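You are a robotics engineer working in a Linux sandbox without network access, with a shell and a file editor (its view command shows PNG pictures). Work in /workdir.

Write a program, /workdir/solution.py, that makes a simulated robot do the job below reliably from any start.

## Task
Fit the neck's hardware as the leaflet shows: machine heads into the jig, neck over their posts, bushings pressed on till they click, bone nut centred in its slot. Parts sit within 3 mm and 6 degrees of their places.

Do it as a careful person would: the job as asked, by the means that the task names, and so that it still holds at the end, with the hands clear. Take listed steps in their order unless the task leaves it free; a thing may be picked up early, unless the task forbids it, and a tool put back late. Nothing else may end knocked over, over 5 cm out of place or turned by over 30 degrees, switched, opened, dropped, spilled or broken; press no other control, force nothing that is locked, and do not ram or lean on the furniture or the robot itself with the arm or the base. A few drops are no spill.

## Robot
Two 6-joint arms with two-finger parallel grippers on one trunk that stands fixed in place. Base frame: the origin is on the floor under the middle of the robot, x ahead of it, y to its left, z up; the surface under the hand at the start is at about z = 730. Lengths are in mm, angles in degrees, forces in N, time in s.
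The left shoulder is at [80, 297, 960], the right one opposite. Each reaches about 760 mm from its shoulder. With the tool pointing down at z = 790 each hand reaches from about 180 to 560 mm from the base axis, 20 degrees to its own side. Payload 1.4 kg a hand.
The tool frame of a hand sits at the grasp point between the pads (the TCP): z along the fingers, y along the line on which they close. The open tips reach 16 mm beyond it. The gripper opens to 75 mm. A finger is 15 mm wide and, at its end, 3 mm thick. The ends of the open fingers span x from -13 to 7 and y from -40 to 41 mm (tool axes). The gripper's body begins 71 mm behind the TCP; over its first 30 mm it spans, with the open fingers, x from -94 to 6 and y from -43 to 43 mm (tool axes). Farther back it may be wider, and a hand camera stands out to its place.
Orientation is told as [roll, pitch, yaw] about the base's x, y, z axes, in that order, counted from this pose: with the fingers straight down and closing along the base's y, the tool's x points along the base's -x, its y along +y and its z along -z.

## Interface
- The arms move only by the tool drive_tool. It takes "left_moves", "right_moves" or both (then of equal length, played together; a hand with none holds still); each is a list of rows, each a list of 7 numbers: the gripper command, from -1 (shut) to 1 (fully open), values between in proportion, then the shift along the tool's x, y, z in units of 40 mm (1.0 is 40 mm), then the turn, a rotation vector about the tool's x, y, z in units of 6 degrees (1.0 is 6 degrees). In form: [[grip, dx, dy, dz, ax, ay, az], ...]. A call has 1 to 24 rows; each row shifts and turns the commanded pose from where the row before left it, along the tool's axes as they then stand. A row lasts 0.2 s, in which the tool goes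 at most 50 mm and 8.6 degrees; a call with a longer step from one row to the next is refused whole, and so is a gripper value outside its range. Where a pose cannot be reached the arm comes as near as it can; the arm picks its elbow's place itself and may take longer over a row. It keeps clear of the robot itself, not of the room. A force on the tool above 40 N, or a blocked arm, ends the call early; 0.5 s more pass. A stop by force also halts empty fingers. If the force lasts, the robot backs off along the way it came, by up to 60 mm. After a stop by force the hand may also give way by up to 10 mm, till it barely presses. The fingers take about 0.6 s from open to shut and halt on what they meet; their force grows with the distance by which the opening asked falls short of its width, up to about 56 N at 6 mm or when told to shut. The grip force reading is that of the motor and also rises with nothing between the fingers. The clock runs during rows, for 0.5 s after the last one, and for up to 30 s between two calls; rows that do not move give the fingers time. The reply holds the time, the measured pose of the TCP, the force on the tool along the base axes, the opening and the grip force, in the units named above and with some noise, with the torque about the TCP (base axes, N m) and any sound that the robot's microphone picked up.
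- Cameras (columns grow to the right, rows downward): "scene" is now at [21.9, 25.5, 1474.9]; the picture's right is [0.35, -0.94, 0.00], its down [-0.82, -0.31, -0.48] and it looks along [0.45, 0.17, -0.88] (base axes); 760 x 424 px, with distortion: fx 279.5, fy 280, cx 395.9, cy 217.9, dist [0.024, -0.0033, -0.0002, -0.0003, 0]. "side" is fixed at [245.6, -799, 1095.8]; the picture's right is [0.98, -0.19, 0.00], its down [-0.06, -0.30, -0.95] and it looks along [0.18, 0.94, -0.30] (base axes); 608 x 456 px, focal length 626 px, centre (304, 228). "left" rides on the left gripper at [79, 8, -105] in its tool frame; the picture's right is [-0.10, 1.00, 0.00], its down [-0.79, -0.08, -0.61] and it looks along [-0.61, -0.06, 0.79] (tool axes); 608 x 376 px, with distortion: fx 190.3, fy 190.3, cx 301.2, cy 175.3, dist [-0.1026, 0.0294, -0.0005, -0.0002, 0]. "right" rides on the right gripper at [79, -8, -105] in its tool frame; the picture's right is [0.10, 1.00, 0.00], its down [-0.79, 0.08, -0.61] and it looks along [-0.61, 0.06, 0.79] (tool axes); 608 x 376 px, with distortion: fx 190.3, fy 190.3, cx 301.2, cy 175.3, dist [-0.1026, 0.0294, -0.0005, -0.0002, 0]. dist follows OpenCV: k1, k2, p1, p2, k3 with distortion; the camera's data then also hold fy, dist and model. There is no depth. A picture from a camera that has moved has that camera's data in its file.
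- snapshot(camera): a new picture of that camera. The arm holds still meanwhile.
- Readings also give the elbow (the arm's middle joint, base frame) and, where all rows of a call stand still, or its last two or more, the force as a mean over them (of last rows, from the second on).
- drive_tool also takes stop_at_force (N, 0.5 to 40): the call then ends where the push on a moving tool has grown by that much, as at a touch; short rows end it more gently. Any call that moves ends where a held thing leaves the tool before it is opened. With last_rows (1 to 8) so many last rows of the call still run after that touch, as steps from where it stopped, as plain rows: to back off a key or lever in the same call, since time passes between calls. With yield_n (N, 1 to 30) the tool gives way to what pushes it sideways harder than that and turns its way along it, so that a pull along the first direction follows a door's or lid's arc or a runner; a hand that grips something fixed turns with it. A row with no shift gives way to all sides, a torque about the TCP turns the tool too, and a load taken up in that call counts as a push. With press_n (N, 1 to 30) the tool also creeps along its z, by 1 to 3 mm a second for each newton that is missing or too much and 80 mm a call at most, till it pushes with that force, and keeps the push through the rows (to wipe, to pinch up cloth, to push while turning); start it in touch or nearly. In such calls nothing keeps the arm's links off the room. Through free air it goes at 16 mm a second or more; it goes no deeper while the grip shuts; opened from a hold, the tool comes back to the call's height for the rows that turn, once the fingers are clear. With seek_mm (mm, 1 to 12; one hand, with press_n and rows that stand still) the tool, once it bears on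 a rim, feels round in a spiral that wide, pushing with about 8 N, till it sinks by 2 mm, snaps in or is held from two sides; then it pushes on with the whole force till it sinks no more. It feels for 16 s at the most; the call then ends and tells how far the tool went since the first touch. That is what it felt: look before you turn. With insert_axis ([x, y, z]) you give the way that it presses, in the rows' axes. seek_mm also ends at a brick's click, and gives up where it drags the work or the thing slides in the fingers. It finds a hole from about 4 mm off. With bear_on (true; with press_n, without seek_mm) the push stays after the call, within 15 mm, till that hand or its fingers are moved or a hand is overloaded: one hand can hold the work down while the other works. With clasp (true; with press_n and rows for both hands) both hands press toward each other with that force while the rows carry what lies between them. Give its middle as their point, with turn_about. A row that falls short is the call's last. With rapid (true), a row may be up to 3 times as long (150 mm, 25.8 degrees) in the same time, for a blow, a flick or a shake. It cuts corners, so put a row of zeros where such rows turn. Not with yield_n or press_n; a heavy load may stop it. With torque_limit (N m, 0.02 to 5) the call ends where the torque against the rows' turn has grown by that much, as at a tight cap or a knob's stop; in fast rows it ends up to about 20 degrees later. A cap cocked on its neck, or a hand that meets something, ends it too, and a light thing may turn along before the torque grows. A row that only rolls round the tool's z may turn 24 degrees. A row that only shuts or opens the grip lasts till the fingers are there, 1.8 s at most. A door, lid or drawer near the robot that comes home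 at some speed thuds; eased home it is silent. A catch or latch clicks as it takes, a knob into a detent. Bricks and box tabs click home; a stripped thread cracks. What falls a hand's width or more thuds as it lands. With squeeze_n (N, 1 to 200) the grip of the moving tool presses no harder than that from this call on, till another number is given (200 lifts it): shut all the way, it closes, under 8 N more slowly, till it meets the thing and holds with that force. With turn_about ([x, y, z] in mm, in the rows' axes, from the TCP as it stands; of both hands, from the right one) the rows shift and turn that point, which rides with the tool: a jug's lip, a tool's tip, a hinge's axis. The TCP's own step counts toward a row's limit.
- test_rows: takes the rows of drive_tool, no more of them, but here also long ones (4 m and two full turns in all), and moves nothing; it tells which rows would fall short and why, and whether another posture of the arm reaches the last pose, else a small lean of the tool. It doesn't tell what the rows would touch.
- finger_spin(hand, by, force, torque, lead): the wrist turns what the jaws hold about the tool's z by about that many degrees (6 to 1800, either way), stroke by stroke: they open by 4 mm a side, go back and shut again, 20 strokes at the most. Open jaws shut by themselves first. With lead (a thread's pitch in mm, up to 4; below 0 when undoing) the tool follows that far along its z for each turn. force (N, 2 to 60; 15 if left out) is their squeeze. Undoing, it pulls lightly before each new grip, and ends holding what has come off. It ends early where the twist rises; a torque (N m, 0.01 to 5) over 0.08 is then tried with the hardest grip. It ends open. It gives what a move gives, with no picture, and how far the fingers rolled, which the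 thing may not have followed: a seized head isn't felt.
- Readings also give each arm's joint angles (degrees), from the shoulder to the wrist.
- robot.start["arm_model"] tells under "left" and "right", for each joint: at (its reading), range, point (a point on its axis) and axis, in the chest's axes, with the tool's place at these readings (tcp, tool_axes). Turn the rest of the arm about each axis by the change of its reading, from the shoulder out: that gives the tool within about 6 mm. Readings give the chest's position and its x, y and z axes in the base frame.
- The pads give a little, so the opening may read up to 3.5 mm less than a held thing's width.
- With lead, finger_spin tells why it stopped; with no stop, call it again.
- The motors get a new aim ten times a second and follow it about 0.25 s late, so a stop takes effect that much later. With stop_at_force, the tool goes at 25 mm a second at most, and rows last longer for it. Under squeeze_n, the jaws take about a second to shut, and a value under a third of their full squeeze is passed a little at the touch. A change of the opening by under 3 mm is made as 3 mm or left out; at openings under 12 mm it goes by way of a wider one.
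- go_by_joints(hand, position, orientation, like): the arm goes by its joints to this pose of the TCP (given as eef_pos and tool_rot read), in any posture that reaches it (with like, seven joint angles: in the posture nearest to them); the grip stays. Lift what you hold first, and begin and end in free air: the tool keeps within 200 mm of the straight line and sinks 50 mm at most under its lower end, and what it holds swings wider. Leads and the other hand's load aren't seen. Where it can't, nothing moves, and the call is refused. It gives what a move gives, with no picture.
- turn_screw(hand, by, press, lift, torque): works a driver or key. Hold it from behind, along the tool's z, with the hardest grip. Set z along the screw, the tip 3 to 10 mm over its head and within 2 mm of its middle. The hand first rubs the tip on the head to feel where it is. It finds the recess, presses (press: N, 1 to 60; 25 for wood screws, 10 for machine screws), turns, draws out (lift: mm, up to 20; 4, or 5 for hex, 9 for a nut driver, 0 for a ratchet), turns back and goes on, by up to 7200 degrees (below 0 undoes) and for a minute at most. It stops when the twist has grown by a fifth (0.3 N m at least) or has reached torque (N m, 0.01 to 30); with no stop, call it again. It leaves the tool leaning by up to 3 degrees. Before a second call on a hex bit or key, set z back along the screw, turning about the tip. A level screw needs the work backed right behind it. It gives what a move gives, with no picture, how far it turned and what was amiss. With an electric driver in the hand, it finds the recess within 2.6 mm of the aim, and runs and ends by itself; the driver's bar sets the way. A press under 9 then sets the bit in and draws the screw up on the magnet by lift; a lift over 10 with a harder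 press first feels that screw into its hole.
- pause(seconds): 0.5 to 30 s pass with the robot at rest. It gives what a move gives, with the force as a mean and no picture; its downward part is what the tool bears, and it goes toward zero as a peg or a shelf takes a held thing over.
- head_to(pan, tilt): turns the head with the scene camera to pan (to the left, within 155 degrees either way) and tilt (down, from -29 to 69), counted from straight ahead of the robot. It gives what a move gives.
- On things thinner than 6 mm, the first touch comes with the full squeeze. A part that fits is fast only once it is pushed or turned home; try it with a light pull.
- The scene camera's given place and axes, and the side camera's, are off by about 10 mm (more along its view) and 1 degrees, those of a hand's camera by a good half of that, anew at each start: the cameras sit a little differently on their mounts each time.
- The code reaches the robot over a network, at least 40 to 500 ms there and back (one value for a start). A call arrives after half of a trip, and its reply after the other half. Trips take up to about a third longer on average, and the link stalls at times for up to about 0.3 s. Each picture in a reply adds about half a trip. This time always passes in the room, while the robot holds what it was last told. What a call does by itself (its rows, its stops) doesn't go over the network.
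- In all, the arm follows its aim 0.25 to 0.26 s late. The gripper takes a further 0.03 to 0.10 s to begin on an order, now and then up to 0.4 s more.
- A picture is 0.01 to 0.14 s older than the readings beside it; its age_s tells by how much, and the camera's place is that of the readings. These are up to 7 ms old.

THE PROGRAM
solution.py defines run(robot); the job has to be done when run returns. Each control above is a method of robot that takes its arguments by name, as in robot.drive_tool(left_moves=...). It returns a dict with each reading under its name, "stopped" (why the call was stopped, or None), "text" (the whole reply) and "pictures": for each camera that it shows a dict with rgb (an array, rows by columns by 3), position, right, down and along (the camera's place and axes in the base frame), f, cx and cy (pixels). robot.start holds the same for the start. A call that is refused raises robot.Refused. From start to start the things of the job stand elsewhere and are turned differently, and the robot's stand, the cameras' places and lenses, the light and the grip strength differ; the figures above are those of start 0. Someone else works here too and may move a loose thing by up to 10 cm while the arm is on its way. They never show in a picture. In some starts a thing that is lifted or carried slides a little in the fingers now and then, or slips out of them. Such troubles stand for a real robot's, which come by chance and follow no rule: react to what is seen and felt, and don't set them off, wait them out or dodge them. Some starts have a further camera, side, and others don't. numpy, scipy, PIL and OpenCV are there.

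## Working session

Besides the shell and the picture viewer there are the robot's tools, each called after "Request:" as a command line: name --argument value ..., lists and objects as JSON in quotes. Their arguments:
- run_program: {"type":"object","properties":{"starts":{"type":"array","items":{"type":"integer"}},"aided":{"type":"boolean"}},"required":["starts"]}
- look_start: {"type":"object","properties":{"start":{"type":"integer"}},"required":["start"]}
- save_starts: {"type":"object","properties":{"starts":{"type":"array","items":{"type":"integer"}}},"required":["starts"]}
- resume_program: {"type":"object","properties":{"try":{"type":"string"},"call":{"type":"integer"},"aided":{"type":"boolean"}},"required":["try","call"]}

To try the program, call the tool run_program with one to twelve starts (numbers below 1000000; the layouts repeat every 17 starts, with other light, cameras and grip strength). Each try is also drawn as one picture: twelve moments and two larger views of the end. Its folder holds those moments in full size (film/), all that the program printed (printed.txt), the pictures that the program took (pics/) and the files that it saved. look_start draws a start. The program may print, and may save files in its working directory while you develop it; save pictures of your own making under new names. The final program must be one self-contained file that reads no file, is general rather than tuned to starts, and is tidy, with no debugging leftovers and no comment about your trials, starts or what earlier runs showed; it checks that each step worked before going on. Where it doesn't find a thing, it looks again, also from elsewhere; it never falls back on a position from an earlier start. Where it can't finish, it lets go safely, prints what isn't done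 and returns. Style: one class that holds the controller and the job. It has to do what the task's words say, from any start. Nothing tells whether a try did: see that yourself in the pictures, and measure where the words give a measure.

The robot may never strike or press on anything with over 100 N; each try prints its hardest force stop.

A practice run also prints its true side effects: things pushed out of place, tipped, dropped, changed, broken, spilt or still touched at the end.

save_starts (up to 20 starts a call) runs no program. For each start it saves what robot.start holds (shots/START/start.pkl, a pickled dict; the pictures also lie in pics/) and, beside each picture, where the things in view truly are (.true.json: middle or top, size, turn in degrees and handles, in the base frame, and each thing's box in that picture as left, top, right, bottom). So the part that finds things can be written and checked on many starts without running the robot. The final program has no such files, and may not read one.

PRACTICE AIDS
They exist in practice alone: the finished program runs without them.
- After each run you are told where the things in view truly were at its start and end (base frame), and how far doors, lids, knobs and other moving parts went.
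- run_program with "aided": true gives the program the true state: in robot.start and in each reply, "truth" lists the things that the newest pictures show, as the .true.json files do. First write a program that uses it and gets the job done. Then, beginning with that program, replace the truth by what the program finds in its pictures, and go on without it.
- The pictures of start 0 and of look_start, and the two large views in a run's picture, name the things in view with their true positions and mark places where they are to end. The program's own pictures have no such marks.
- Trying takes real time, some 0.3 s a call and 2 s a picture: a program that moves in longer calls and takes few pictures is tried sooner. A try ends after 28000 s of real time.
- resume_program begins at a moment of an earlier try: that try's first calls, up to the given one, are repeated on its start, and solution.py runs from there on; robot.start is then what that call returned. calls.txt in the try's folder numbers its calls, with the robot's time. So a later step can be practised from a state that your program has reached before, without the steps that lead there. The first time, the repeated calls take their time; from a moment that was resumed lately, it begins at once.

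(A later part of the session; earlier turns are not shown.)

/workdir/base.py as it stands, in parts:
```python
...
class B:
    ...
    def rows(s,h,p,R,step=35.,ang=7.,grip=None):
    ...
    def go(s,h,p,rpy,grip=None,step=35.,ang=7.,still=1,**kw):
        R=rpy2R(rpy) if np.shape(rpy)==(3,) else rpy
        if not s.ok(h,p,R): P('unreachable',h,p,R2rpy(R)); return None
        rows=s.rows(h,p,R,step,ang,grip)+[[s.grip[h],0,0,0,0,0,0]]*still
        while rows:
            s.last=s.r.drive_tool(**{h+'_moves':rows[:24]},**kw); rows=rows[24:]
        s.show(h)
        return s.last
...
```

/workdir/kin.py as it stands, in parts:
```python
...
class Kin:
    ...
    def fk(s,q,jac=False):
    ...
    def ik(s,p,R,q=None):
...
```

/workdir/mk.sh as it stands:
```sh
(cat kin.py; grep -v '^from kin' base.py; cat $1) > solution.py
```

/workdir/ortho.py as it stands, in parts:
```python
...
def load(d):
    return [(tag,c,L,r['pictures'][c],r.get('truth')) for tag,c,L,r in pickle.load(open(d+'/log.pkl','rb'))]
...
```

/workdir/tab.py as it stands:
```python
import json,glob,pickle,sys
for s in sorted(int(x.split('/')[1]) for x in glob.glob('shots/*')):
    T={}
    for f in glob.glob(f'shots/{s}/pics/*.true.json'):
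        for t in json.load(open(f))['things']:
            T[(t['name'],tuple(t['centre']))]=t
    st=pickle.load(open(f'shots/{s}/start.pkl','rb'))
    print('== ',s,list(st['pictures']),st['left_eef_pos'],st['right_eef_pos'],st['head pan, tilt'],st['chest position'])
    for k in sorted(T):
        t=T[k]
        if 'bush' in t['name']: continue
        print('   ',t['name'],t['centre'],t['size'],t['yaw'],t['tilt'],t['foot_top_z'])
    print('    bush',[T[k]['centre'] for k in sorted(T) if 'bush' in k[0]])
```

```bash
cd /workdir && cat fit1.py fit2.py fing.py ortho.py mont.py dump.py
```

```text
from geo import *
from ortho import load,save
import pickle,sys
D=load('runs/005_start0')
def fmask(pic):
    g=cv2.GaussianBlur(pic['rgb'],(0,0),1).max(2)<75
    g=cv2.morphologyEx(g.astype('u1'),cv2.MORPH_OPEN,np.ones((3,3),'u1'));g[:135]=0
    n,l=cv2.connectedComponents(g);m=l==l[-5,300];m[235:]=1
    return cv2.dilate(m.astype('u1'),np.ones((13,13),'u1'))>0
def posefit(pic,m,T,mask,reaches):
    img=cv2.GaussianBlur(pic['rgb'].astype('f4'),(0,0),.6)
    for reach in reaches:
        i,st=visible(pic,m,T,[(m,T)],mask)
        for it in range(2):
            C=tf(T,m['X'][i]);uv,n=normals(pic,C,m['dir'][i]@T[:3,:3].T);r,w=search(img,uv,n,st,reach)
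            J=pixjac(pic,C,n);J=np.c_[J,np.cross(C,J)];x=np.zeros(6)
            for k in range(5):
                ww=w/(1+((r-J@x)/(reach*.25))**2)
                x=np.linalg.solve(J.T@(J*ww[:,None])+np.diag([.05]*3+[500]*3),J.T@(ww*r))
            T=twist(x)@T
    return T,np.mean(w*(np.abs(r-J@x)<1))
def coarse(pic,m,T,mask):
    i,st=visible(pic,m,T,[(m,T)],mask);img=cv2.GaussianBlur(pic['rgb'].astype('f4'),(0,0),1.2)
    rs=np.random.RandomState(0);C=tf(T,m['X'][i]);uv,n=normals(pic,C,m['dir'][i]@T[:3,:3].T);s,g=profile(img,uv,n,st,40);g=np.clip(g,0,.3)
    J=pixjac(pic,C,n);J=np.c_[J,np.cross(C,J)];sg=np.array([6,6,6,.03,.03,.03]);mu=np.zeros(6);cov=np.diag(sg**2)
    for it in range(8):
        X=rs.multivariate_normal(mu,cov,3000);k=np.clip(np.round((X@J.T-s[0])*2).astype(int),0,len(s)-1)
        sc=g[np.arange(len(i))[None],k].mean(1);b=X[np.argsort(-sc)[:100]];mu=b.mean(0);cov=np.cov(b.T)*1.3
    return twist(mu)@T
if __name__=='__main__':
    m=build(scene(G0));out={};ims=[]
    for k,(tag,c,L,pic,tr) in enumerate(D):
        if c=='scene' or tag=='grip': continue
        T=inv(T_(np.array([pic['right'],pic['down'],pic['along']]).T,pic['position']));mask=fmask(pic)
        T1=coarse(pic,m,T,mask);T1,q=posefit(pic,m,T1,mask,[6,4,3]);out[k]=T1
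        print(k,tag,round(q,2),(inv(T1)[:3,3]-inv(T)[:3,3]).round(1),np.degrees(rvec(T1[:3,:3].T@T[:3,:3])).round(1))
        if k in(1,4,23,26,34,40): i,st=visible(pic,m,T1,[(m,T1)],mask);ims.append(draw(pic,project(pic,tf(T1,m['X'][i])))[:440,150:1050])
    pickle.dump(out,open('poses.pkl','wb'));save('v/a.png',np.vstack([np.hstack(ims[i:i+2]) for i in(0,2,4)]))
import os;os.environ['OMP_NUM_THREADS']='1'
from geo import *
from ortho import load,save
import pickle,sys
from fit1 import posefit,coarse
np.set_printoptions(suppress=True,linewidth=200,precision=2)
D=load('runs/005_start0')
fpar,MT=pickle.load(open('finger.pkl','rb'))
def fmask(pic,T,w):
    m=np.zeros(pic['rgb'].shape[:2],'u1')
    for s in(-1,1):
        P=np.array([(6,0,16),(6,3,16),(6,7.5,-10),(6,22,-44),(6,32,-62),(6,32,-75),(6,0,-75),(-60,2,-50),(-8,0,16)],float);P[:,1]=s*(P[:,1]+w/2)
        cv2.fillConvexPoly(m,cv2.convexHull(project(pic,tf(T,P)).astype('i4')),1)
    P=np.array([(x,y,z) for x in(8,-30) for y in(-50,50) for z in(-52,-95)],float)
    cv2.fillConvexPoly(m,cv2.convexHull(project(pic,tf(T,P)).astype('i4')),1)
    return cv2.dilate(m,np.ones((7,7),'u1'))>0
if __name__=='__main__':
    g=dict(G0); 
    if os.path.exists('g.pkl'): g.update(pickle.load(open('g.pkl','rb')))
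    m=build(scene(g));V={}
    old=pickle.load(open('poses2.pkl','rb')) if os.path.exists('poses2.pkl') else {}
    for k,(tag,c,L,pic,tr) in enumerate(D):
        if c=='scene' or tag=='grip': continue
        mask=fmask(pic,MT[0,c],L[c+'_gripper_width'])
        if k in old: T=old[k]
        else:
            T=MT[0,c]@inv(T_(rpy2R(L[c+'_tool_rot']),L[c+'_eef_pos']));T,q=posefit(pic,m,coarse(pic,m,T,mask),mask,[6,4,3])
        V[k]=[T,mask,cv2.GaussianBlur(pic['rgb'].astype('f4'),(0,0),.6)]
    names=[k for k in g if k not in('bw','bl','jx','nx','bh')];NP=len(names)+2;bias=np.zeros(2)
    for reach in eval(sys.argv[1]):
        m=build(scene(g));dX=np.stack([build(scene({**g,n:g[n]+.01}),m['counts'])['X']-m['X'] for n in names],2).astype('f4')/.01
        H=np.eye(NP)*.5;b=np.zeros(NP);S=[];res={}
        for k,(T,mask,img) in V.items():
            pic=D[k][3];i,st=visible(pic,m,T,[(m,T)],mask);C=tf(T,m['X'][i]);uv,n=normals(pic,C,m['dir'][i]@T[:3,:3].T);r,w=search(img,uv,n,st,reach)
            B=np.zeros((len(i),2));B[:,int(D[k][1]=='left')]=-np.clip(st.mean(1)/120,-1,1);r=r-B@bias
            w=w*np.minimum(1,(150/C[:,2])**2)
            J=pixjac(pic,C,n);A=np.c_[np.einsum('ni,nik->nk',J@T[:3,:3],dX[i]),B];J=np.c_[J,np.cross(C,J)];ww=w/(1+(r/(reach*.25))**2);res[k]=np.average(np.minimum(np.abs(r),2),weights=w)
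            Hp=np.linalg.inv(J.T@(J*ww[:,None])+np.diag([.05]*3+[500]*3));Hc=A.T@(J*ww[:,None]);bp=J.T@(ww*r)
            H+=A.T@(A*ww[:,None])-Hc@Hp@Hc.T;b+=A.T@(ww*r)-Hc@Hp@bp;S.append((k,Hp,Hc,bp))
        x=np.linalg.solve(H,b);bias+=x[-2:]
        for n,d in zip(names,x): g[n]+=d
        for k,Hp,Hc,bp in S: V[k][0]=twist(Hp@(bp-Hc.T@x))@V[k][0]
        print(reach,np.mean(list(res.values())),bias)
    sd=np.sqrt(np.diag(np.linalg.inv(H)))*.4
    print(' '.join(f'{n}={g[n]:.2f}({s:.2f})' for n,s in zip(names,sd)));print({k:round(float(v),2) for k,v in res.items()})
    pickle.dump(g,open('g.pkl','wb'));pickle.dump({k:v[0] for k,v in V.items()},open('poses2.pkl','wb'));ims=[];m=build(scene(g))
    for k in(2,4,27,26,43,40):
        T,mask,_=V[k];pic=D[k][3];i,st=visible(pic,m,T,[(m,T)],mask);ims.append(draw(pic,project(pic,tf(T,m['X'][i])))[:400,150:1050])
    save('v/a.png',np.vstack([np.hstack(ims[i:i+2]) for i in(0,2,4)]))
import os;os.environ['OMP_NUM_THREADS']='1'
from vis import *
from ortho import load,save
import pickle
from scipy.optimize import least_squares
np.set_printoptions(suppress=True,linewidth=200,precision=2)
views=[];mounts={}
def nominal(st,h):
    p=st['pictures'][h]; R=rpy2R(st[h+'_tool_rot'])
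    Rc=Rot.from_matrix(R.T@np.array([p['right'],p['down'],p['along']]).T).as_matrix()
    return T_(Rc,R.T@(p['position']-st[h+'_eef_pos']))
for s in range(17):
    st=pickle.load(open(f'shots/{s}/start.pkl','rb'))
    for h in('left','right'):
        mounts[s,h]=nominal(st,h); views.append(((s,h),st['pictures'][h],st[h+'_gripper_width']))
for s in(0,1,2,4,9):
    for tag,c,L,pic,tr in load(f'runs/006_start{s}'):
        if L[c+'_gripper_width']>5: views.append(((s,c),pic,L[c+'_gripper_width']))
Z=np.array([15.,12,8,3,-3,-10,-18,-27,-36,-44])
def curves(par,w):
    xa,ya,xb,yb,yf=par[:50].reshape(5,-1);z=np.linspace(14.5,-43,48);f=lambda v:np.interp(-z,-Z,v);out=[]
    for s in(-1,1):
        out.append([np.c_[f(xa),s*(w/2+f(ya)),z],np.c_[f(xb),s*(w/2+f(yb)),z],np.c_[f(xa),s*(w/2+f(yf)),z],np.array([[xa[0],s*(w/2+1.2),16.],[xa[0],s*(w/2+1.6),16.]])])
    return out
def pts(par,w):
    X=[];Dd=[];
    for s,c in zip((-1,1),curves(par,w)):
        for k,a in enumerate(c):
            d=np.gradient(a,axis=0);d/=np.linalg.norm(d,axis=1)[:,None];X.append(a);Dd.append(d*(s if k==0 else -s if k<3 else s))
    return np.vstack(X),np.vstack(Dd)
def sel(pic,T,par,w):
    m=[]
    for s,c in zip((-1,1),curves(par,w)):
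        a,b,f,t=[project(pic,tf(T,x)) for x in c]
        vb=s*(b[:,0]-np.interp(b[:,1],f[:,1],f[:,0]))<-.3; vf=(s*(f[:,0]-np.interp(f[:,1],b[:,1],b[:,0]))<-.3)
        lim=a[-1,1]-8
        m+=[np.ones(len(a),bool),vb&(b[:,1]<lim),vf&(f[:,1]<lim),np.ones(2,bool)]
    return np.concatenate(m)
par0=np.r_[np.full(10,3.),[2,3,4.5,6.5,9,13,17,22,27,31],[-4,-6,-8,-10,-13,-17,-24,-33,-45,-60],[0,0,0,0,.3,.8,1.4,2,2.6,3],[0,0,0,0,.3,.8,1.4,2,2.6,3],3.]
def img_(pic): return cv2.GaussianBlur(pic['rgb'].astype('f4'),(0,0),.6)
def meas(pic,T,par,w,reach,img):
    X,Dd=pts(par,w);i=np.flatnonzero(sel(pic,T,par,w));C=tf(T,X[i]);uv,n=normals(pic,C,Dd[i]@T[:3,:3].T)
    r,wt=search(img,uv,n,np.tile([-90.,-110,-90],(len(i),1)),reach)
    return i,C,uv,n,r,wt
def tips(pic):
    g=cv2.GaussianBlur(pic['rgb'],(0,0),.8).astype(int);m=((g.max(2)<105)&(g[...,1]-g[...,0]<14)&(g[...,0]-g[...,2]<30)).astype('u1')
    m=cv2.morphologyEx(m,cv2.MORPH_OPEN,np.ones((4,4),'u1'));m[260:]=1;n,l=cv2.connectedComponents(m);return l==l[-1,300]
if __name__=='__main__':
    par=par0.copy();T={k:inv(v) for k,v in mounts.items()};imgs=[img_(v[1]) for v in views]
    rs=np.random.RandomState(0)
    for (k,pic,w),img in zip(views[:34],imgs):
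        X,Dd=pts(par,w);i=np.flatnonzero(sel(pic,T[k],par,w));C=tf(T[k],X[i]);uv,n=normals(pic,C,Dd[i]@T[k][:3,:3].T)
        s,g=profile(cv2.GaussianBlur(np.minimum(img,130),(0,0),2),uv,n,np.tile([-90.,-110,-90],(len(i),1)),50);g=np.clip(g,0,.15)
        J=pixjac(pic,C,n);mu=np.zeros(3);cov=np.diag([5.,5,8])**2
        for it in range(6):
            S=rs.multivariate_normal(mu,cov,2000);kk=np.clip(np.round((S@J.T-s[0])*2).astype(int),0,len(s)-1);b=S[np.argsort(-g[np.arange(len(i))[None],kk].mean(1))[:80]];mu=b.mean(0);cov=np.cov(b.T)*1.3
        T[k]=T_(t=mu)@T[k]
    keys=list(mounts);NP=len(par)
    for reach in(9,8,7,6,5,4,4,3,3,3,2.5,2.5,2,2,2):
        H=np.zeros((NP+6*34,)*2);b=np.zeros(len(H));res=[]
        for (k,pic,w),img in zip(views,imgs):
            i,C,uv,n,r,wt=meas(pic,T[k],par,w,reach,img);J=pixjac(pic,C,n);X=pts(par,w)[0][i]
            dX=np.stack([pts(par+e*.01,w)[0][i]-X for e in np.eye(NP)],2)/.01 if ('dX',w) not in globals().setdefault('cache',{}) or 1 else 0
            A=np.c_[np.einsum('ni,nik->nk',J@T[k][:3,:3],dX),J,np.cross(C,J)];ww=wt/(1+(r/(reach*.25))**2)*(1 if w<74 else .3);ix=np.r_[:NP,NP+6*keys.index(k)+np.arange(6)]
            H[np.ix_(ix,ix)]+=A.T@(A*ww[:,None]);b[ix]+=A.T@(ww*r);res.append(r[wt>.5])
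        for j,k in enumerate(keys):
            E=T[k]@mounts[k];x=np.r_[E[:3,3],rvec(E[:3,:3])];W=1/np.array([3,3,6,.01,.01,.01])**2*.5;ix=NP+6*j+np.arange(6);H[ix,ix]+=W;b[ix]-=W*x
        for c in range(5):
            for j in range(1,9):
                a=np.zeros(len(H));h1,h2=Z[j-1]-Z[j],Z[j]-Z[j+1];a[c*10+j-1:c*10+j+2]=np.array([1/h1,-1/h1-1/h2,1/h2])*4;H+=np.outer(a,a);b-=a*(a[:NP]@par)
        H[np.arange(NP),np.arange(NP)]+=.3
        x=np.linalg.solve(H,b);par+=x[:NP]
        for j,k in enumerate(keys): T[k]=twist(x[NP+6*j:NP+6*j+6])@T[k]
        print(reach,np.median(np.abs(np.concatenate(res))))
    print(par[:50].reshape(5,-1),par[50])
    E=np.array([np.r_[(T[k]@mounts[k])[:3,3],np.degrees(rvec((T[k]@mounts[k])[:3,:3]))] for k in keys]);print(E[:6],E.mean(0),E.std(0))
    pickle.dump((par,T),open('finger.pkl','wb'));ims=[]
    for j in(1,6,34,36,37,41):
        k,pic,w=views[j];i,C,uv,n,r,wt=meas(pic,T[k],par,w,2,imgs[j]);ims.append(draw(pic,uv,3)[380:830,500:1300])
    save('v/a.png',np.vstack([np.hstack(ims[i:i+2]) for i in(0,2,4)]))
import pickle,sys,cv2,numpy as np
from kin import *
def proj(pic,X,T=None):
    R=np.array([pic['right'],pic['down'],pic['along']]).T if T is None else T[0]; p=pic['position'] if T is None else T[1]
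    c=(X-p)@R; z=np.maximum(c[...,2],1e-3); x=c[...,0]/z;y=c[...,1]/z; k=pic.get('dist',np.zeros(5)); r=np.minimum(x*x+y*y,9); f=1+k[0]*r+k[1]*r*r
    return np.stack([pic['f']*(x*f+2*k[2]*x*y+k[3]*(r+2*x*x))+pic['cx'],pic.get('fy',pic['f'])*(y*f+k[2]*(r+2*y*y)+2*k[3]*x*y)+pic['cy']],-1)
def ortho(pic,x0,x1,y0,y1,z,s=6,T=None,grid=10):
    X,Y=np.meshgrid(np.arange(x0,x1,1/s),np.arange(y0,y1,1/s),indexing='ij')
    uv=proj(pic,np.stack([X,Y,X*0+z],-1),T).astype('f4')
    im=cv2.remap(pic['rgb'],uv[...,0],uv[...,1],cv2.INTER_CUBIC)
    if grid:
      for x in range(int(np.ceil(x0/grid))*grid,int(x1),grid):
        for y in range(int(np.ceil(y0/grid))*grid,int(y1),grid):
            cv2.circle(im,(int((y-y0)*s),int((x-x0)*s)),1,(255,0,0),-1)
        cv2.putText(im,str(x),(0,int((x-x0)*s)),0,0.35,(255,0,255))
      for y in range(int(np.ceil(y0/grid))*grid,int(y1),grid): cv2.putText(im,str(y),(int((y-y0)*s)-10,10),0,0.35,(255,0,255))
    return im
def load(d):
    return [(tag,c,L,r['pictures'][c],r.get('truth')) for tag,c,L,r in pickle.load(open(d+'/log.pkl','rb'))]
def save(f,im): cv2.imwrite(f,np.ascontiguousarray(im[...,::-1]))
import sys
from PIL import Image, ImageDraw
def mont(files,out,cols=2,scale=1.0,crop=None):
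    ims=[]
    for f in files:
        im=Image.open(f).convert('RGB')
        if crop: im=im.crop(crop)
        im=im.resize((int(im.width*scale),int(im.height*scale)),Image.LANCZOS)
        ImageDraw.Draw(im).text((3,3),f.split('/')[-1],fill=(255,0,0))
        ims.append(im)
    w=max(i.width for i in ims);h=max(i.height for i in ims)
    M=Image.new('RGB',(w*cols,h*((len(ims)+cols-1)//cols)))
    for k,i in enumerate(ims): M.paste(i,(k%cols*w,k//cols*h))
    M.save(out)
if __name__=='__main__':
    a=sys.argv
    crop=None if a[4]=='-' else tuple(map(int,a[4].split(',')))
    mont(a[5:],a[1],int(a[2]),float(a[3]),crop)
import pickle,sys,os
from PIL import Image
d=sys.argv[1]; os.makedirs(d+'/im',exist_ok=True)
for i,(tag,c,L,r) in enumerate(pickle.load(open(d+'/log.pkl','rb'))):
    Image.fromarray(r['pictures'][c]['rgb']).save(f'{d}/im/{i:03d}_{tag}.png')
```

View /workdir/start0/pics/000_scene.png

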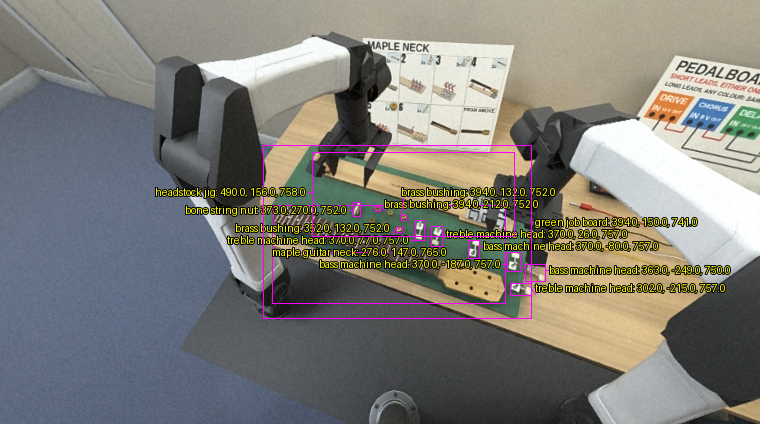

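```bash
cd /workdir && python -c "
import pickle
g=pickle.load(open('g.pkl','rb'));print({k:round(float(v),2) for k,v in g.items()})
st=pickle.load(open('shots/0/start.pkl','rb'));print(st.keys());print(st['arm_model']);print(st['text'])
" ; python tab.py | head -40; ls runs/005_start0/im; cat shots/0/pics/*scene.true.json | head -c 2500
```

```text
{'jx': 490.0, 'jy': -93.25, 'jw': 47.92, 'jy0': -74.84, 'jy1': 74.93, 'jh': 11.98, 'nw': 36.01, 'jy2': 572.38, 'sw': 38.86, 'sl': 55.87, 'sh': 15.17, 'pitch': 36.93, 'px0': 11.61, 'px1': 34.25, 'pw': 10.34, 'wall': 3.72, 'ph': 20.84, 'n0': -8.96, 'n1': -0.99, 'cw': 28.79, 'cy0': 493.46, 'cy1': 553.41, 'ch': 25.72, 'kx0': 29.44, 'kx1': 35.6, 'ky0': 507.09, 'ky1': 545.67, 'kh': 37.18, 'nx': 276.0, 'ny': -93.23, 'hz': 14.09, 'hx': 21.04, 'hr': 5.01, 'hw': 36.15, 'hw2': 35.27, 'hy0': -61.39, 'hy1': -80.01, 'hy2': -67.21, 'hx2': 30.04, 'hy3': -51.85, 'hy4': 58.88, 'hy5': 71.97, 'hx5': 24.05, 'hy6': 85.9, 'fy0': 94.78, 'fy1': 558.4, 'fw0': 21.53, 'fw1': 28.04, 'fz': 25.0, 'fz0': 17.94, 'ry0': 85.01, 'ry1': 89.34, 'rz': 23.46, 'sz': 20.02, 'scale': 648.82, 'f0': 94.71, 'bw': 165.0, 'bl': 370.0, 'br': 6.52, 'bi': 3.14, 'bh': 2.0}
dict_keys(['stopped', 'text', 'time_s', 'left_eef_pos', 'left_tool_rot', 'left_contact_force', 'left_wrist_torque', 'left_gripper_width', 'left_grasp_force', 'left_joint angles', 'left_elbow', 'right_eef_pos', 'right_tool_rot', 'right_contact_force', 'right_wrist_torque', 'right_gripper_width', 'right_grasp_force', 'right_joint angles', 'right_elbow', 'chest position', 'chest axes', 'head pan, tilt', 'pictures', 'arm_model'])
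{'left': {'at': [9.81, 14.33, 0.0, 94.05, 71.56, 90.72, 9.47], 'range': [[-148.0, 173.0], [-88.0, 118.0], [0.0, 0.0], [2.0, 175.0], [-88.0, 88.0], [2.0, 178.0], [-118.0, 118.0]], 'point': [[60.0, 300.0, -40.9], [79.7, 296.6, 0.0], [79.7, 296.6, 0.0], [144.1, 285.4, 255.8], [391.8, 242.6, 235.5], [430.8, 235.9, 161.5], [392.0, 243.1, 126.2]], 'axis': [[0.0, 0.0, -1.0], [0.1703, 0.9854, 0.0], [0.0, 0.0, 0.0], [0.1703, 0.9854, 0.0], [0.1703, 0.9854, 0.0], [0.9854, -0.1703, 0.0011], [-0.0032, -0.0121, 0.9999]], 'slides': [False, False, False, False, False, False, False], 'tcp': [348.5, 244.9, -4.9], 'tool_axes': [[-1.0, 0.0059, -0.0031], [0.0059, 0.9999, 0.0122], [0.0032, 0.0121, -0.9999]]}, 'right': {'at': [32.59, 18.04, 0.0, 88.99, 72.86, 89.03, 31.82], 'range': [[-148.0, 173.0], [-88.0, 118.0], [0.0, 0.0], [2.0, 175.0], [-88.0, 88.0], [2.0, 178.0], [-118.0, 118.0]], 'point': [[60.0, -300.0, -40.9], [76.8, -289.2, 0.0], [76.8, -289.2, 0.0], [145.7, -245.2, 251.0], [357.9, -109.5, 236.6], [391.3, -88.2, 162.7], [357.8, -108.9, 127.3]], 'axis': [[0.0, 0.0, 1.0], [-0.5386, 0.8425, 0.0], [0.0, 0.0, 0.0], [-0.5386, 0.8425, 0.0], [-0.5386, 0.8425, 0.0], [-0.8425, -0.5386, -0.0019], [-0.0075, 0.0153, -0.9999]], 'slides': [False, False, False, False, False, False, False], 'tcp': [312.8, -107.5, -3.3], 'tool_axes': [[-0.9999, -0.0136, 0.0073], [-0.0135, 0.9998, 0.0154], [-0.0075, 0.0153, -0.9999]]}}
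time_s: 0.0
left_eef_pos: [348.4, 244.9, 955.1]
left_tool_rot: [0.7, -0.2, -0.3]
left_contact_force: [0.0, -1.0, -1.0]
left_wrist_torque: [-0.01, 0.04, 0.02]
left_gripper_width: 75.0
left_grasp_force: 0.0
left_joint angles: [9.8, 14.3, 0.0, 94.0, 71.6, 90.7, 9.5]
left_elbow: [143.9, 285.1, 1215.9]
right_eef_pos: [312.8, -107.5, 956.8]
right_tool_rot: [0.9, 0.4, 0.8]
right_contact_force: [0.1, -0.9, 0.3]
right_wrist_torque: [0.01, 0.0, 0.01]
right_gripper_width: 75.0
right_grasp_force: 0.1
right_joint angles: [32.6, 18.0, 0.0, 89.0, 72.9, 89.0, 31.8]
right_elbow: [145.9, -245.0, 1210.9]
chest position: [0.0, 0.0, 960.1]
chest axes: [[1.0, 0.0, 0.0], [0.0, 1.0, 0.0], [0.0, 0.0, 1.0]]
head pan, tilt: [20.6, 61.2]
==  0 ['scene', 'right', 'left', 'side'] [348.4, 244.9, 955.1] [312.8, -107.5, 956.8] [20.6, 61.2] [0.0, 0.0, 960.1]
    bass machine head [363.0, -249.0, 750.0] [24.0, 50.0, 37.0] 171.0 18 [725.0, 775.0]
    bass machine head [370.0, -187.0, 757.0] [24.0, 50.0, 37.0] -88.0 0 [739.0, 776.0]
    bass machine head [370.0, -80.0, 757.0] [24.0, 50.0, 37.0] -86.0 0 [739.0, 776.0]
    bone string nut [373.0, 270.0, 752.0] [5.0, 43.0, 10.0] -90.0 0 [747.0, 757.0]
    green job board [394.0, 150.0, 741.0] [740.0, 330.0, 23.0] -90.0 0 [730.0, 753.0]
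    headstock jig [490.0, 156.0, 758.0] [647.0, 96.0, 38.0] -90.0 0 [739.0, 777.0]
    maple guitar neck [276.0, 147.0, 765.0] [636.0, 74.0, 25.0] -90.0 0 [753.0, 778.0]
    treble machine head [302.0, -215.0, 757.0] [24.0, 50.0, 37.0] -4.0 0 [739.0, 776.0]
    treble machine head [370.0, 26.0, 757.0] [24.0, 50.0, 37.0] -95.0 0 [739.0, 776.0]
    treble machine head [370.0, 77.0, 757.0] [24.0, 50.0, 37.0] -86.0 0 [739.0, 776.0]
    bush [[352.0, 132.0, 752.0], [352.0, 172.0, 752.0], [352.0, 212.0, 752.0], [394.0, 132.0, 752.0], [394.0, 172.0, 752.0], [394.0, 212.0, 752.0]]
==  1 ['scene', 'right', 'left', 'side'] [288.5, 169.5, 981.9] [260.6, -68.6, 987.0] [3.7, 58.1] [0.0, -0.0, 960.1]
    bass machine head [388.0, -233.0, 753.0] [24.0, 50.0, 37.0] 150.0 23 [726.0, 781.0]
    bass machine head [470.0, -135.0, 757.0] [24.0, 50.0, 37.0] -95.0 0 [739.0, 776.0]
    bass machine head [470.0, -80.0, 757.0] [24.0, 50.0, 37.0] -86.0 0 [739.0, 776.0]
    bone string nut [473.0, 270.0, 752.0] [5.0, 43.0, 10.0] -90.0 0 [747.0, 757.0]
    green job board [494.0, 150.0, 741.0] [740.0, 330.0, 23.0] -90.0 0 [730.0, 753.0]
    headstock jig [590.0, 156.0, 758.0] [647.0, 96.0, 38.0] -90.0 0 [739.0, 777.0]
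    maple guitar neck [376.0, 147.0, 765.0] [636.0, 74.0, 25.0] -90.0 0 [753.0, 778.0]
    treble machine head [470.0, -29.0, 757.0] [24.0, 50.0, 37.0] -88.0 0 [739.0, 776.0]
    treble machine head [470.0, 26.0, 757.0] [24.0, 50.0, 37.0] -95.0 0 [739.0, 776.0]
    treble machine head [487.0, 79.0, 757.0] [24.0, 50.0, 37.0] -60.0 0 [739.0, 776.0]
    bush [[452.0, 132.0, 752.0], [452.0, 172.0, 752.0], [452.0, 212.0, 752.0], [494.0, 132.0, 752.0], [494.0, 172.0, 752.0], [494.0, 212.0, 752.0]]
==  2 ['scene', 'right', 'left', 'side'] [292.0, 165.8, 1016.3] [268.1, -63.6, 955.1] [18.4, 60.1] [-0.0, -0.0, 960.0]
    bass machine head [380.0, -220.0, 757.0] [24.0, 50.0, 37.0] 105.0 0 [739.0, 776.0]
    bass machine head [470.0, -80.0, 757.0] [24.0, 50.0, 37.0] -86.0 0 [739.0, 776.0]
    bass machine head [476.0, -172.0, 757.0] [24.0, 50.0, 37.0] -81.0 0 [739.0, 776.0]
    bone string nut [473.0, 270.0, 752.0] [5.0, 43.0, 10.0] -90.0 0 [747.0, 757.0]
    green job board [494.0, 150.0, 741.0] [740.0, 330.0, 23.0] -90.0 0 [730.0, 753.0]
    headstock jig [590.0, 156.0, 758.0] [647.0, 96.0, 38.0] -90.0 0 [739.0, 777.0]
    maple guitar neck [376.0, 147.0, 765.0] [636.0, 74.0, 25.0] -90.0 0 [753.0, 778.0]
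    treble machine head [470.0, -29.0, 757.0] [24.0, 50.0, 37.0] -88.0 0 [739.0, 776.0]
    treble machine head [470.0, 26.0, 757.0] [24.0, 50.0, 37.0] -95.0 0 [739.0, 776.0]
    treble machine head [470.0, 77.0, 757.0] [24.0, 50.0, 37.0] -86.0 0 [739.0, 776.0]
    bush [[452.0, 132.0, 752.0], [452.0, 172.0, 752.0], [452.0, 212.0, 752.0], [494.0, 132.0, 752.0], [494.0, 172.0, 752.0], [494.0, 212.0, 752.0]]
==  3 ['scene', 'right', 'left', 'side'] [314.8, 242.2, 954.8] [321.2, -81.1, 956.2] [21.2, 59.8] [0.1, 0.1, 960.0]
    bass machine head [397.0, -163.0, 757.0] [24.0, 50.0, 37.0] -9.0 0 [739.0, 776.0]
    bass machine head [458.0, -187.0, 748.0] [24.0, 50.0, 37.0] -86.0 0 [730.0, 767.0]
    bass machine head [482.0, -108.0, 757.0] [24.0, 50.0, 37.0] 173.0 0 [739.0, 776.0]
000_jig.png
001_jig.png
002_jig.png
003_jig.png
004_jig.png
005_jig.png
006_jig.png
007_jig.png
008_head.png
009_head.png
010_head.png
011_head.png
012_head.png
013_head.png
014_head.png
015_head.png
016_head.png
017_head.png
018_head.png
019_head.png
020_head.png
021_head.png
022_head.png
023_stock.png
024_stock.png
025_stock.png
026_stock.png
027_stock.png
028_stock.png
029_stock.png
030_stock.png
031_stock.png
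032_.png
033_bush.png
034_bush.png
035_bush.png
036_nut.png
037_nut.png
038_nut.png
039_cradle.png
040_cradle.png
041_cradle.png
042_heel.png
043_heel.png
044_heel.png
045_neck.png
046_neck.png
047_neck.png
048_wide.png
049_grip.png
050_grip.png
051_grip.png
052_grip.png
{"time_s": 0.0, "things": [{"name": "maple guitar neck", "centre": [276.0, 147.0, 765.0], "size": [636.0, 74.0, 25.0], "yaw": -90.0, "tilt": 0, "foot_top_z": [753.0, 778.0], "box": [272, 205, 505, 303]}, {"name": "treble machine head", "centre": [370.0, 77.0, 757.0], "size": [24.0, 50.0, 37.0], "yaw": -86.0, "tilt": 0, "foot_top_z": [739.0, 776.0], "box": [415, 220, 424, 240]}, {"name": "treble machine head", "centre": [370.0, 26.0, 757.0], "size": [24.0, 50.0, 37.0], "yaw": -95.0, "tilt": 0, "foot_top_z": [739.0, 776.0], "box": [431, 226, 442, 246]}, {"name": "treble machine head", "centre": [302.0, -215.0, 757.0], "size": [24.0, 50.0, 37.0], "yaw": -4.0, "tilt": 0, "foot_top_z": [739.0, 776.0], "box": [510, 283, 531, 295]}, {"name": "bass machine head", "centre": [370.0, -80.0, 757.0], "size": [24.0, 50.0, 37.0], "yaw": -86.0, "tilt": 0, "foot_top_z": [739.0, 776.0], "box": [468, 240, 479, 258]}, {"name": "bass machine head", "centre": [363.0, -249.0, 750.0], "size": [24.0, 50.0, 37.0], "yaw": 171.0, "tilt": 18, "foot_top_z": [725.0, 775.0], "box": [525, 264, 545, 281]}, {"name": "bass machine head", "centre": [370.0, -187.0, 757.0], "size": [24.0, 50.0, 37.0], "yaw": -88.0, "tilt": 0, "foot_top_z": [739.0, 776.0], "box": [507, 252, 520, 271]}, {"name": "bone string nut", "centre": [373.0, 270.0, 752.0], "size": [5.0, 43.0, 10.0], "yaw": -90.0, "tilt": 0, "foot_top_z": [747.0, 757.0], "box": [353, 202, 360, 216]}, {"name": "brass bushing", "centre": [352.0, 212.0, 752.0], "size": [15.0, 15.0, 10.0], "yaw":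 90.0, "tilt": 0, "foot_top_z": [747.0, 757.0]}, {"name": "brass bushing", "centre": [352.0, 172.0, 752.0], "size": [15.0, 15.0, 10.0], "yaw": 90.0, "tilt": 0, "foot_top_z": [747.0, 757.0]}, {"name": "brass bushing", "centre": [352.0, 132.0, 752.0], "size": [15.0, 15.0, 10.0], "yaw": 90.0, "tilt": 0, "foot_top_z": [747.0, 757.0], "box": [396, 227, 402, 232]}, {"name": "brass bushing", "centre": [394.0, 212.0, 752.0], "size": [15.0, 15.0, 10.0], "yaw": 90.0, "tilt": 0, "foot_top_z": [747.0, 757.0], "box": [375, 206, 380, 211]}, {"name": "brass bushing", "centre": [394.0, 172.0, 752.0], "size": [15.0, 15.0, 10.0], "yaw": 90.0, "tilt": 0, "foot_top_z": [747.0, 757.0]}, {"name": "brass bushing", "centre": [394.0, 132.0, 752.0], "size": [15.0, 15.0, 10.0], "yaw": 90.0, "tilt": 0, "foot_top_z": [747.0, 757.0], "box": [401, 215, 406, 220]}, {"name": "green job board", "centre": [394.0, 150.0, 741.0], "size": [740.0, 330.0, 23.0], "yaw": -90.0, "tilt": 0, "footTraceback (most recent call last):
  File "/workdir/tab.py", line 12, in <module>
    print('   ',t['name'],t['centre'],t['size'],t['yaw'],t['tilt'],t['foot_top_z'])
    ~~~~~^^^^^^^^^^^^^^^^^^^^^^^^^^^^^^^^^^^^^^^^^^^^^^^^^^^^^^^^^^^^^^^^^^^^^^^^^^
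BrokenPipeError: [Errno 32] Broken pipe
```

```bash
cd /workdir && python mont.py v/a.png 2 1.3 - runs/005_start0/im/{002,004,009,013,034,037}_*.png
```

```text
(no output)
```

View /workdir/v/a.png

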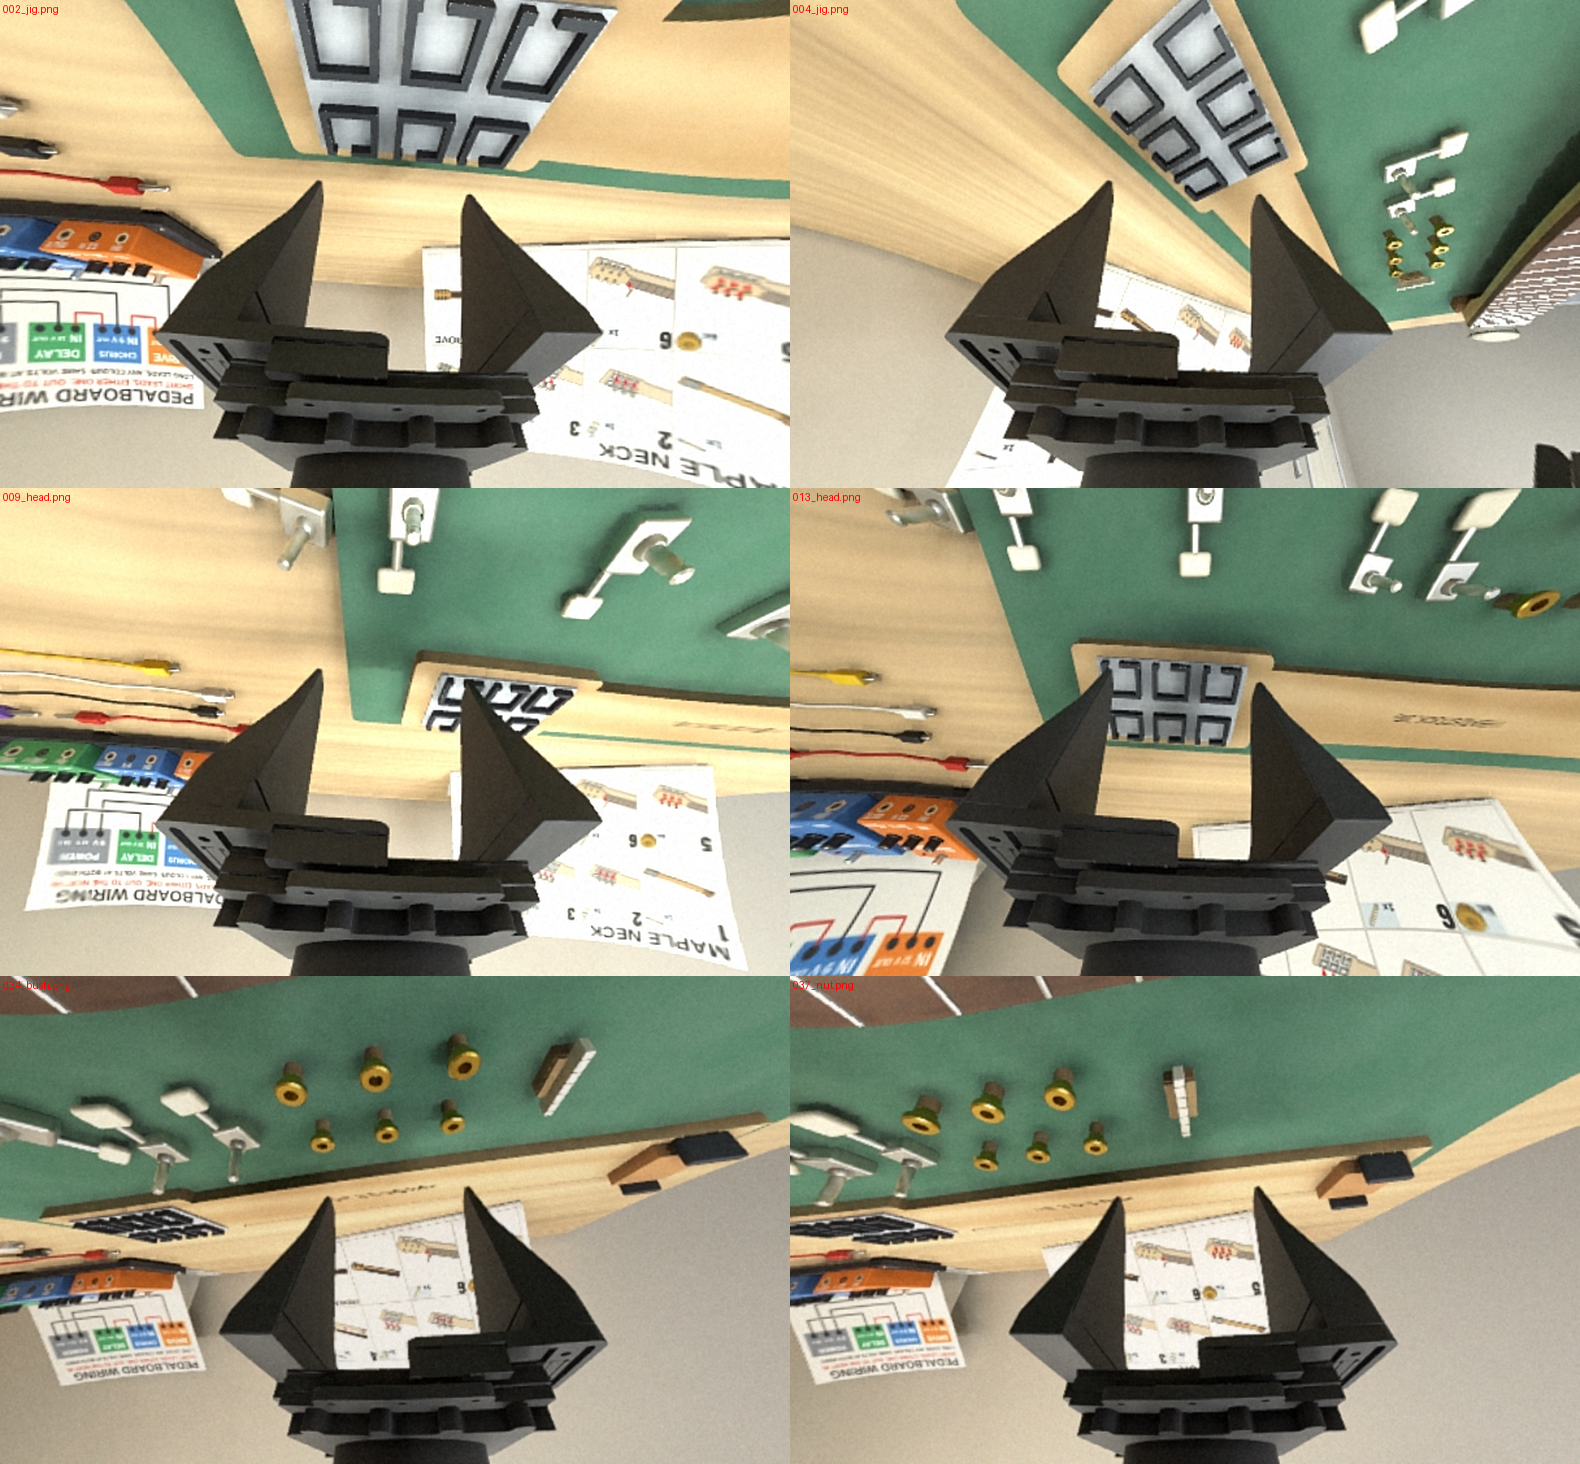

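```bash
cd /workdir && cat e2.py t3.py; python t3.py 2>&1 | head -70
```

```text
def run(robot):
    b=B(robot); rec=[]
    def go(p,rpy,**k):
        r=b.go('right',p,rpy,**k); rec.append((b.cmd['right'],r))
    c=np.array([420,-150,860.])
    go(c,[0,-15,0])
    for i in range(3): go(c,[0,-15,0])
    r=robot.pause(seconds=5); b.last=r; b.show('right')
    for ax in range(3):
        for d in [1,2,3,4,6,8,10,9,8,7,6,4,2,0,-2,-4,0]:
            e=np.zeros(3);e[ax]=d; go(c+e,[0,-15,0])
    for ax in range(3):
        for d in [1,2,3,4,3,2,1,0,-1,-2,0]:
            e=np.zeros(3);e[ax]=d; go(c,np.array([0,-15,0])+e)
    rs=np.random.RandomState(0)
    for i in range(40):
        go(c+rs.uniform(-1,1,3)*[60,80,25],np.array([0,-20,0])+rs.uniform(-1,1,3)*[8,10,30],still=i%3)
    go(c,[0,-15,0])
    pickle.dump(rec,open('rec.pkl','wb'))
from kin import *
import pickle,sys
np.set_printoptions(suppress=True,linewidth=200,precision=2,formatter={'float':lambda x:'%6.2f'%x})
for s in (0,5):
  st=pickle.load(open(f'shots/{s}/start.pkl','rb')); K=Kin(st,'right')
  q=None;E=[];T=[]
  for i,(cmd,L) in enumerate(pickle.load(open(f'runs/004_start{s}/rec.pkl','rb'))):
    qc,e=K.ik(*cmd,q); q=qc
    qm,e=K.ik(np.array(L['right_eef_pos']),rpy2R(L['right_tool_rot']),qc)
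    J=K.fk(qm,True)[2]; J[:3]/=1000
    T.append(J.T@np.r_[L['right_contact_force'],L['right_wrist_torque']]);E.append(qm-qc)
  E=np.array(E);T=np.array(T)
  for j in range(6):
    A=np.c_[E[:90,j],np.ones(90)]; c=np.linalg.lstsq(A,T[:90,j],rcond=None)[0]; print(s,j,c,np.std(T[:90,j]-A@c),np.std(T[:90,j]),'range',np.degrees(np.percentile(E[:,j],[5,95])))
0 0 [  6.26   0.04] 0.2022436228855158 0.20440585489419696 range [ -0.44   0.53]
0 1 [ -8.60   0.15] 0.3325702479814003 0.3531925787545195 range [ -1.36   1.61]
0 2 [ 39.51   0.02] 0.3931402580915849 0.6628470653175265 range [ -1.17   1.39]
0 3 [-17.70   0.09] 0.36778341355371424 0.4207742989716395 range [ -1.10   1.31]
0 4 [  2.06  -0.02] 0.08915705900244249 0.09141059300439831 range [ -1.14   1.14]
0 5 [  3.04  -0.00] 0.040386643961744066 0.04999073328722002 range [ -1.30   1.16]
5 0 [ 16.21   0.01] 0.20616321934008328 0.2191076695256465 range [ -0.55   0.41]
5 1 [ -6.47   0.11] 0.3137448821771726 0.32684751031683473 range [ -1.36   1.52]
5 2 [ 37.82  -0.04] 0.34149805611253986 0.631720743903834 range [ -1.13   1.63]
5 3 [-18.84   0.05] 0.3308806375896929 0.41573536158593044 range [ -1.46   1.37]
5 4 [ -1.24  -0.02] 0.09268758764568202 0.09319571797430065 range [ -1.04   0.97]
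5 5 [  3.42  -0.00] 0.04037388213672045 0.05040298349126669 range [ -1.25   1.09]
```

```bash
cd /workdir && cat > e5.py <<'EOF'
def run(robot):
    b=B(robot); h='right'; K=b.K[h]; rec=[]
    b.go(h,[480,-120,830],[0,-20,15],still=3)
    q0=K.ik(*b.cmd[h])[0]
    def gq(dq,still=0,tag='',**kw):
        q=q0+np.radians(dq); p,R=K.fk(q); rows=b.rows(h,p,R,**kw)+[[1,0,0,0,0,0,0]]*still
        b.last=robot.drive_tool(right_moves=rows); rec.append((tag,q,b.q(h),dict(b.last,pictures=None)))
    sg=np.array([1,1,-1,1,1,1.])
    for d in list(np.arange(0,3,.1))+list(np.arange(3,-1.5,-.1)): gq(sg*d,0,'ramp')
    for d in list(np.arange(-1.5,3.1,.3))+list(np.arange(3,-1.6,-.3)): gq(sg*d,0,'ramp3')
    for k in range(4):
        gq(sg*-2,0,'rep');gq(sg*2,0,'rep');gq(sg*2,0,'rep')
    for k in range(4):
        gq(sg*-2,0,'slow',step=2,ang=.4);gq(sg*2,0,'slow',step=2,ang=.4);gq(sg*2,0,'slow')
    # decaying dither
    rs=np.random.RandomState(0);D=np.array([.35,1.25,1.15,.9,.95,.8])
    for k in range(10):
        c=rs.uniform(-2,2,6);rows=[]
        for i in range(11):
            p,R=K.fk(q0+np.radians(c+D*sg*(-1)**i*(1.7-.08*i)));rows+=b.rows(h,p,R)+[[1,0,0,0,0,0,0]]
        p,R=K.fk(q0+np.radians(c));rows+=b.rows(h,p,R)
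        b.last=robot.drive_tool(right_moves=rows[:24]); rec.append(('dith',q0+np.radians(c),b.q(h),dict(b.last,pictures=None)))
    pickle.dump(rec,open('rec.pkl','wb'))
    print(b.last['right_joint angles'],b.last['right_eef_pos'])
EOF
sh mk.sh e5.py
```

```text
(no output)
```

Request:
run_program --starts '[0,5]'

```text
start 0: the program ran to its end; ended at 192 s after 142 calls; force stops 0; side effects: none; picture: runs/007_start0/film.png
truly, at the start (base frame, mm): maple guitar neck middle [276.0, 147.0, 765.0], turned -90.0 degrees; treble machine head middle [370.0, 77.0, 757.0], turned -86.0 degrees; treble machine head middle [370.0, 26.0, 757.0], turned -95.0 degrees; treble machine head middle [302.0, -215.0, 757.0], turned -4.0 degrees; bass machine head middle [370.0, -80.0, 757.0], turned -86.0 degrees; bass machine head middle [363.0, -249.0, 750.0], turned 171.0 degrees; bass machine head middle [370.0, -187.0, 757.0], turned -88.0 degrees; bone string nut middle [373.0, 270.0, 752.0], turned -90.0 degrees; brass bushing middle [352.0, 212.0, 752.0], turned 90.0 degrees; brass bushing middle [352.0, 172.0, 752.0], turned 90.0 degrees; brass bushing middle [352.0, 132.0, 752.0], turned 90.0 degrees; brass bushing middle [394.0, 212.0, 752.0], turned 90.0 degrees; brass bushing middle [394.0, 172.0, 752.0], turned 90.0 degrees; brass bushing middle [394.0, 132.0, 752.0], turned 90.0 degrees; green job board middle [394.0, 150.0, 741.0], turned -90.0 degrees; headstock jig middle [490.0, 156.0, 758.0], turned -90.0 degrees
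truly, at the end (base frame, mm): maple guitar neck middle [276.0, 147.0, 765.0], turned -90.0 degrees; treble machine head middle [370.0, 77.0, 757.0], turned -86.0 degrees; treble machine head middle [370.0, 26.0, 757.0], turned -95.0 degrees; treble machine head middle [302.0, -215.0, 757.0], turned -4.0 degrees; bass machine head middle [370.0, -80.0, 757.0], turned -86.0 degrees; bass machine head middle [363.0, -249.0, 750.0], turned 171.0 degrees; bass machine head middle [370.0, -187.0, 757.0], turned -88.0 degrees; bone string nut middle [373.0, 270.0, 752.0], turned -90.0 degrees; brass bushing middle [352.0, 212.0, 752.0], turned 90.0 degrees; brass bushing middle [352.0, 172.0, 752.0], turned 90.0 degrees; brass bushing middle [352.0, 132.0, 752.0], turned 90.0 degrees; brass bushing middle [394.0, 212.0, 752.0], turned 90.0 degrees; brass bushing middle [394.0, 172.0, 752.0], turned 90.0 degrees; brass bushing middle [394.0, 132.0, 752.0], turned 90.0 degrees; green job board middle [394.0, 150.0, 741.0], turned -90.0 degrees; white power plug middle [532.0, -364.0, 736.0], turned 91.0 degrees
[22.4, 37.1, 0.0, 88.7, 33.3, 92.8, 6.9] [484.8, -127.8, 836.4]

start 5: the program ran to its end; ended at 230 s after 142 calls; force stops 0; side effects: none; picture: runs/007_start5/film.png
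truly, at the start (base frame, mm): maple guitar neck middle [326.0, 97.0, 765.0], turned -90.0 degrees; treble machine head middle [420.0, 27.0, 757.0], turned -86.0 degrees; treble machine head middle [420.0, -24.0, 757.0], turned -95.0 degrees; treble machine head middle [420.0, -79.0, 757.0], turned -88.0 degrees; bass machine head middle [420.0, -130.0, 757.0], turned -86.0 degrees; bass machine head middle [420.0, -185.0, 757.0], turned -95.0 degrees; bass machine head middle [416.0, -267.0, 757.0], turned 98.0 degrees; bone string nut middle [423.0, 220.0, 752.0], turned -90.0 degrees; brass bushing middle [402.0, 162.0, 752.0], turned 90.0 degrees; brass bushing middle [402.0, 122.0, 752.0], turned 90.0 degrees; brass bushing middle [402.0, 82.0, 752.0], turned 90.0 degrees; brass bushing middle [444.0, 162.0, 752.0], turned 90.0 degrees; brass bushing middle [444.0, 122.0, 752.0], turned 90.0 degrees; brass bushing middle [444.0, 82.0, 752.0], turned 90.0 degrees; green job board middle [444.0, 100.0, 741.0], turned -90.0 degrees; headstock jig middle [540.0, 106.0, 758.0], turned -90.0 degrees
truly, at the end (base frame, mm): maple guitar neck middle [326.0, 97.0, 765.0], turned -90.0 degrees; treble machine head middle [420.0, 27.0, 757.0], turned -86.0 degrees; treble machine head middle [420.0, -24.0, 757.0], turned -95.0 degrees; treble machine head middle [420.0, -79.0, 757.0], turned -88.0 degrees; bass machine head middle [420.0, -130.0, 757.0], turned -86.0 degrees; bass machine head middle [420.0, -185.0, 757.0], turned -95.0 degrees; bass machine head middle [416.0, -267.0, 757.0], turned 98.0 degrees; bone string nut middle [423.0, 220.0, 752.0], turned -90.0 degrees; brass bushing middle [402.0, 162.0, 752.0], turned 90.0 degrees; brass bushing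 middle [402.0, 122.0, 752.0], turned 90.0 degrees; brass bushing middle [402.0, 82.0, 752.0], turned 90.0 degrees; brass bushing middle [444.0, 162.0, 752.0], turned 90.0 degrees; brass bushing middle [444.0, 122.0, 752.0], turned 90.0 degrees; brass bushing middle [444.0, 82.0, 752.0], turned 90.0 degrees; green job board middle [444.0, 100.0, 741.0], turned -90.0 degrees; headstock jig middle [540.0, 106.0, 758.0], turned -90.0 degrees
[22.2, 37.2, 0.0, 89.1, 33.0, 92.6, 6.9] [483.6, -129.5, 833.6]
```

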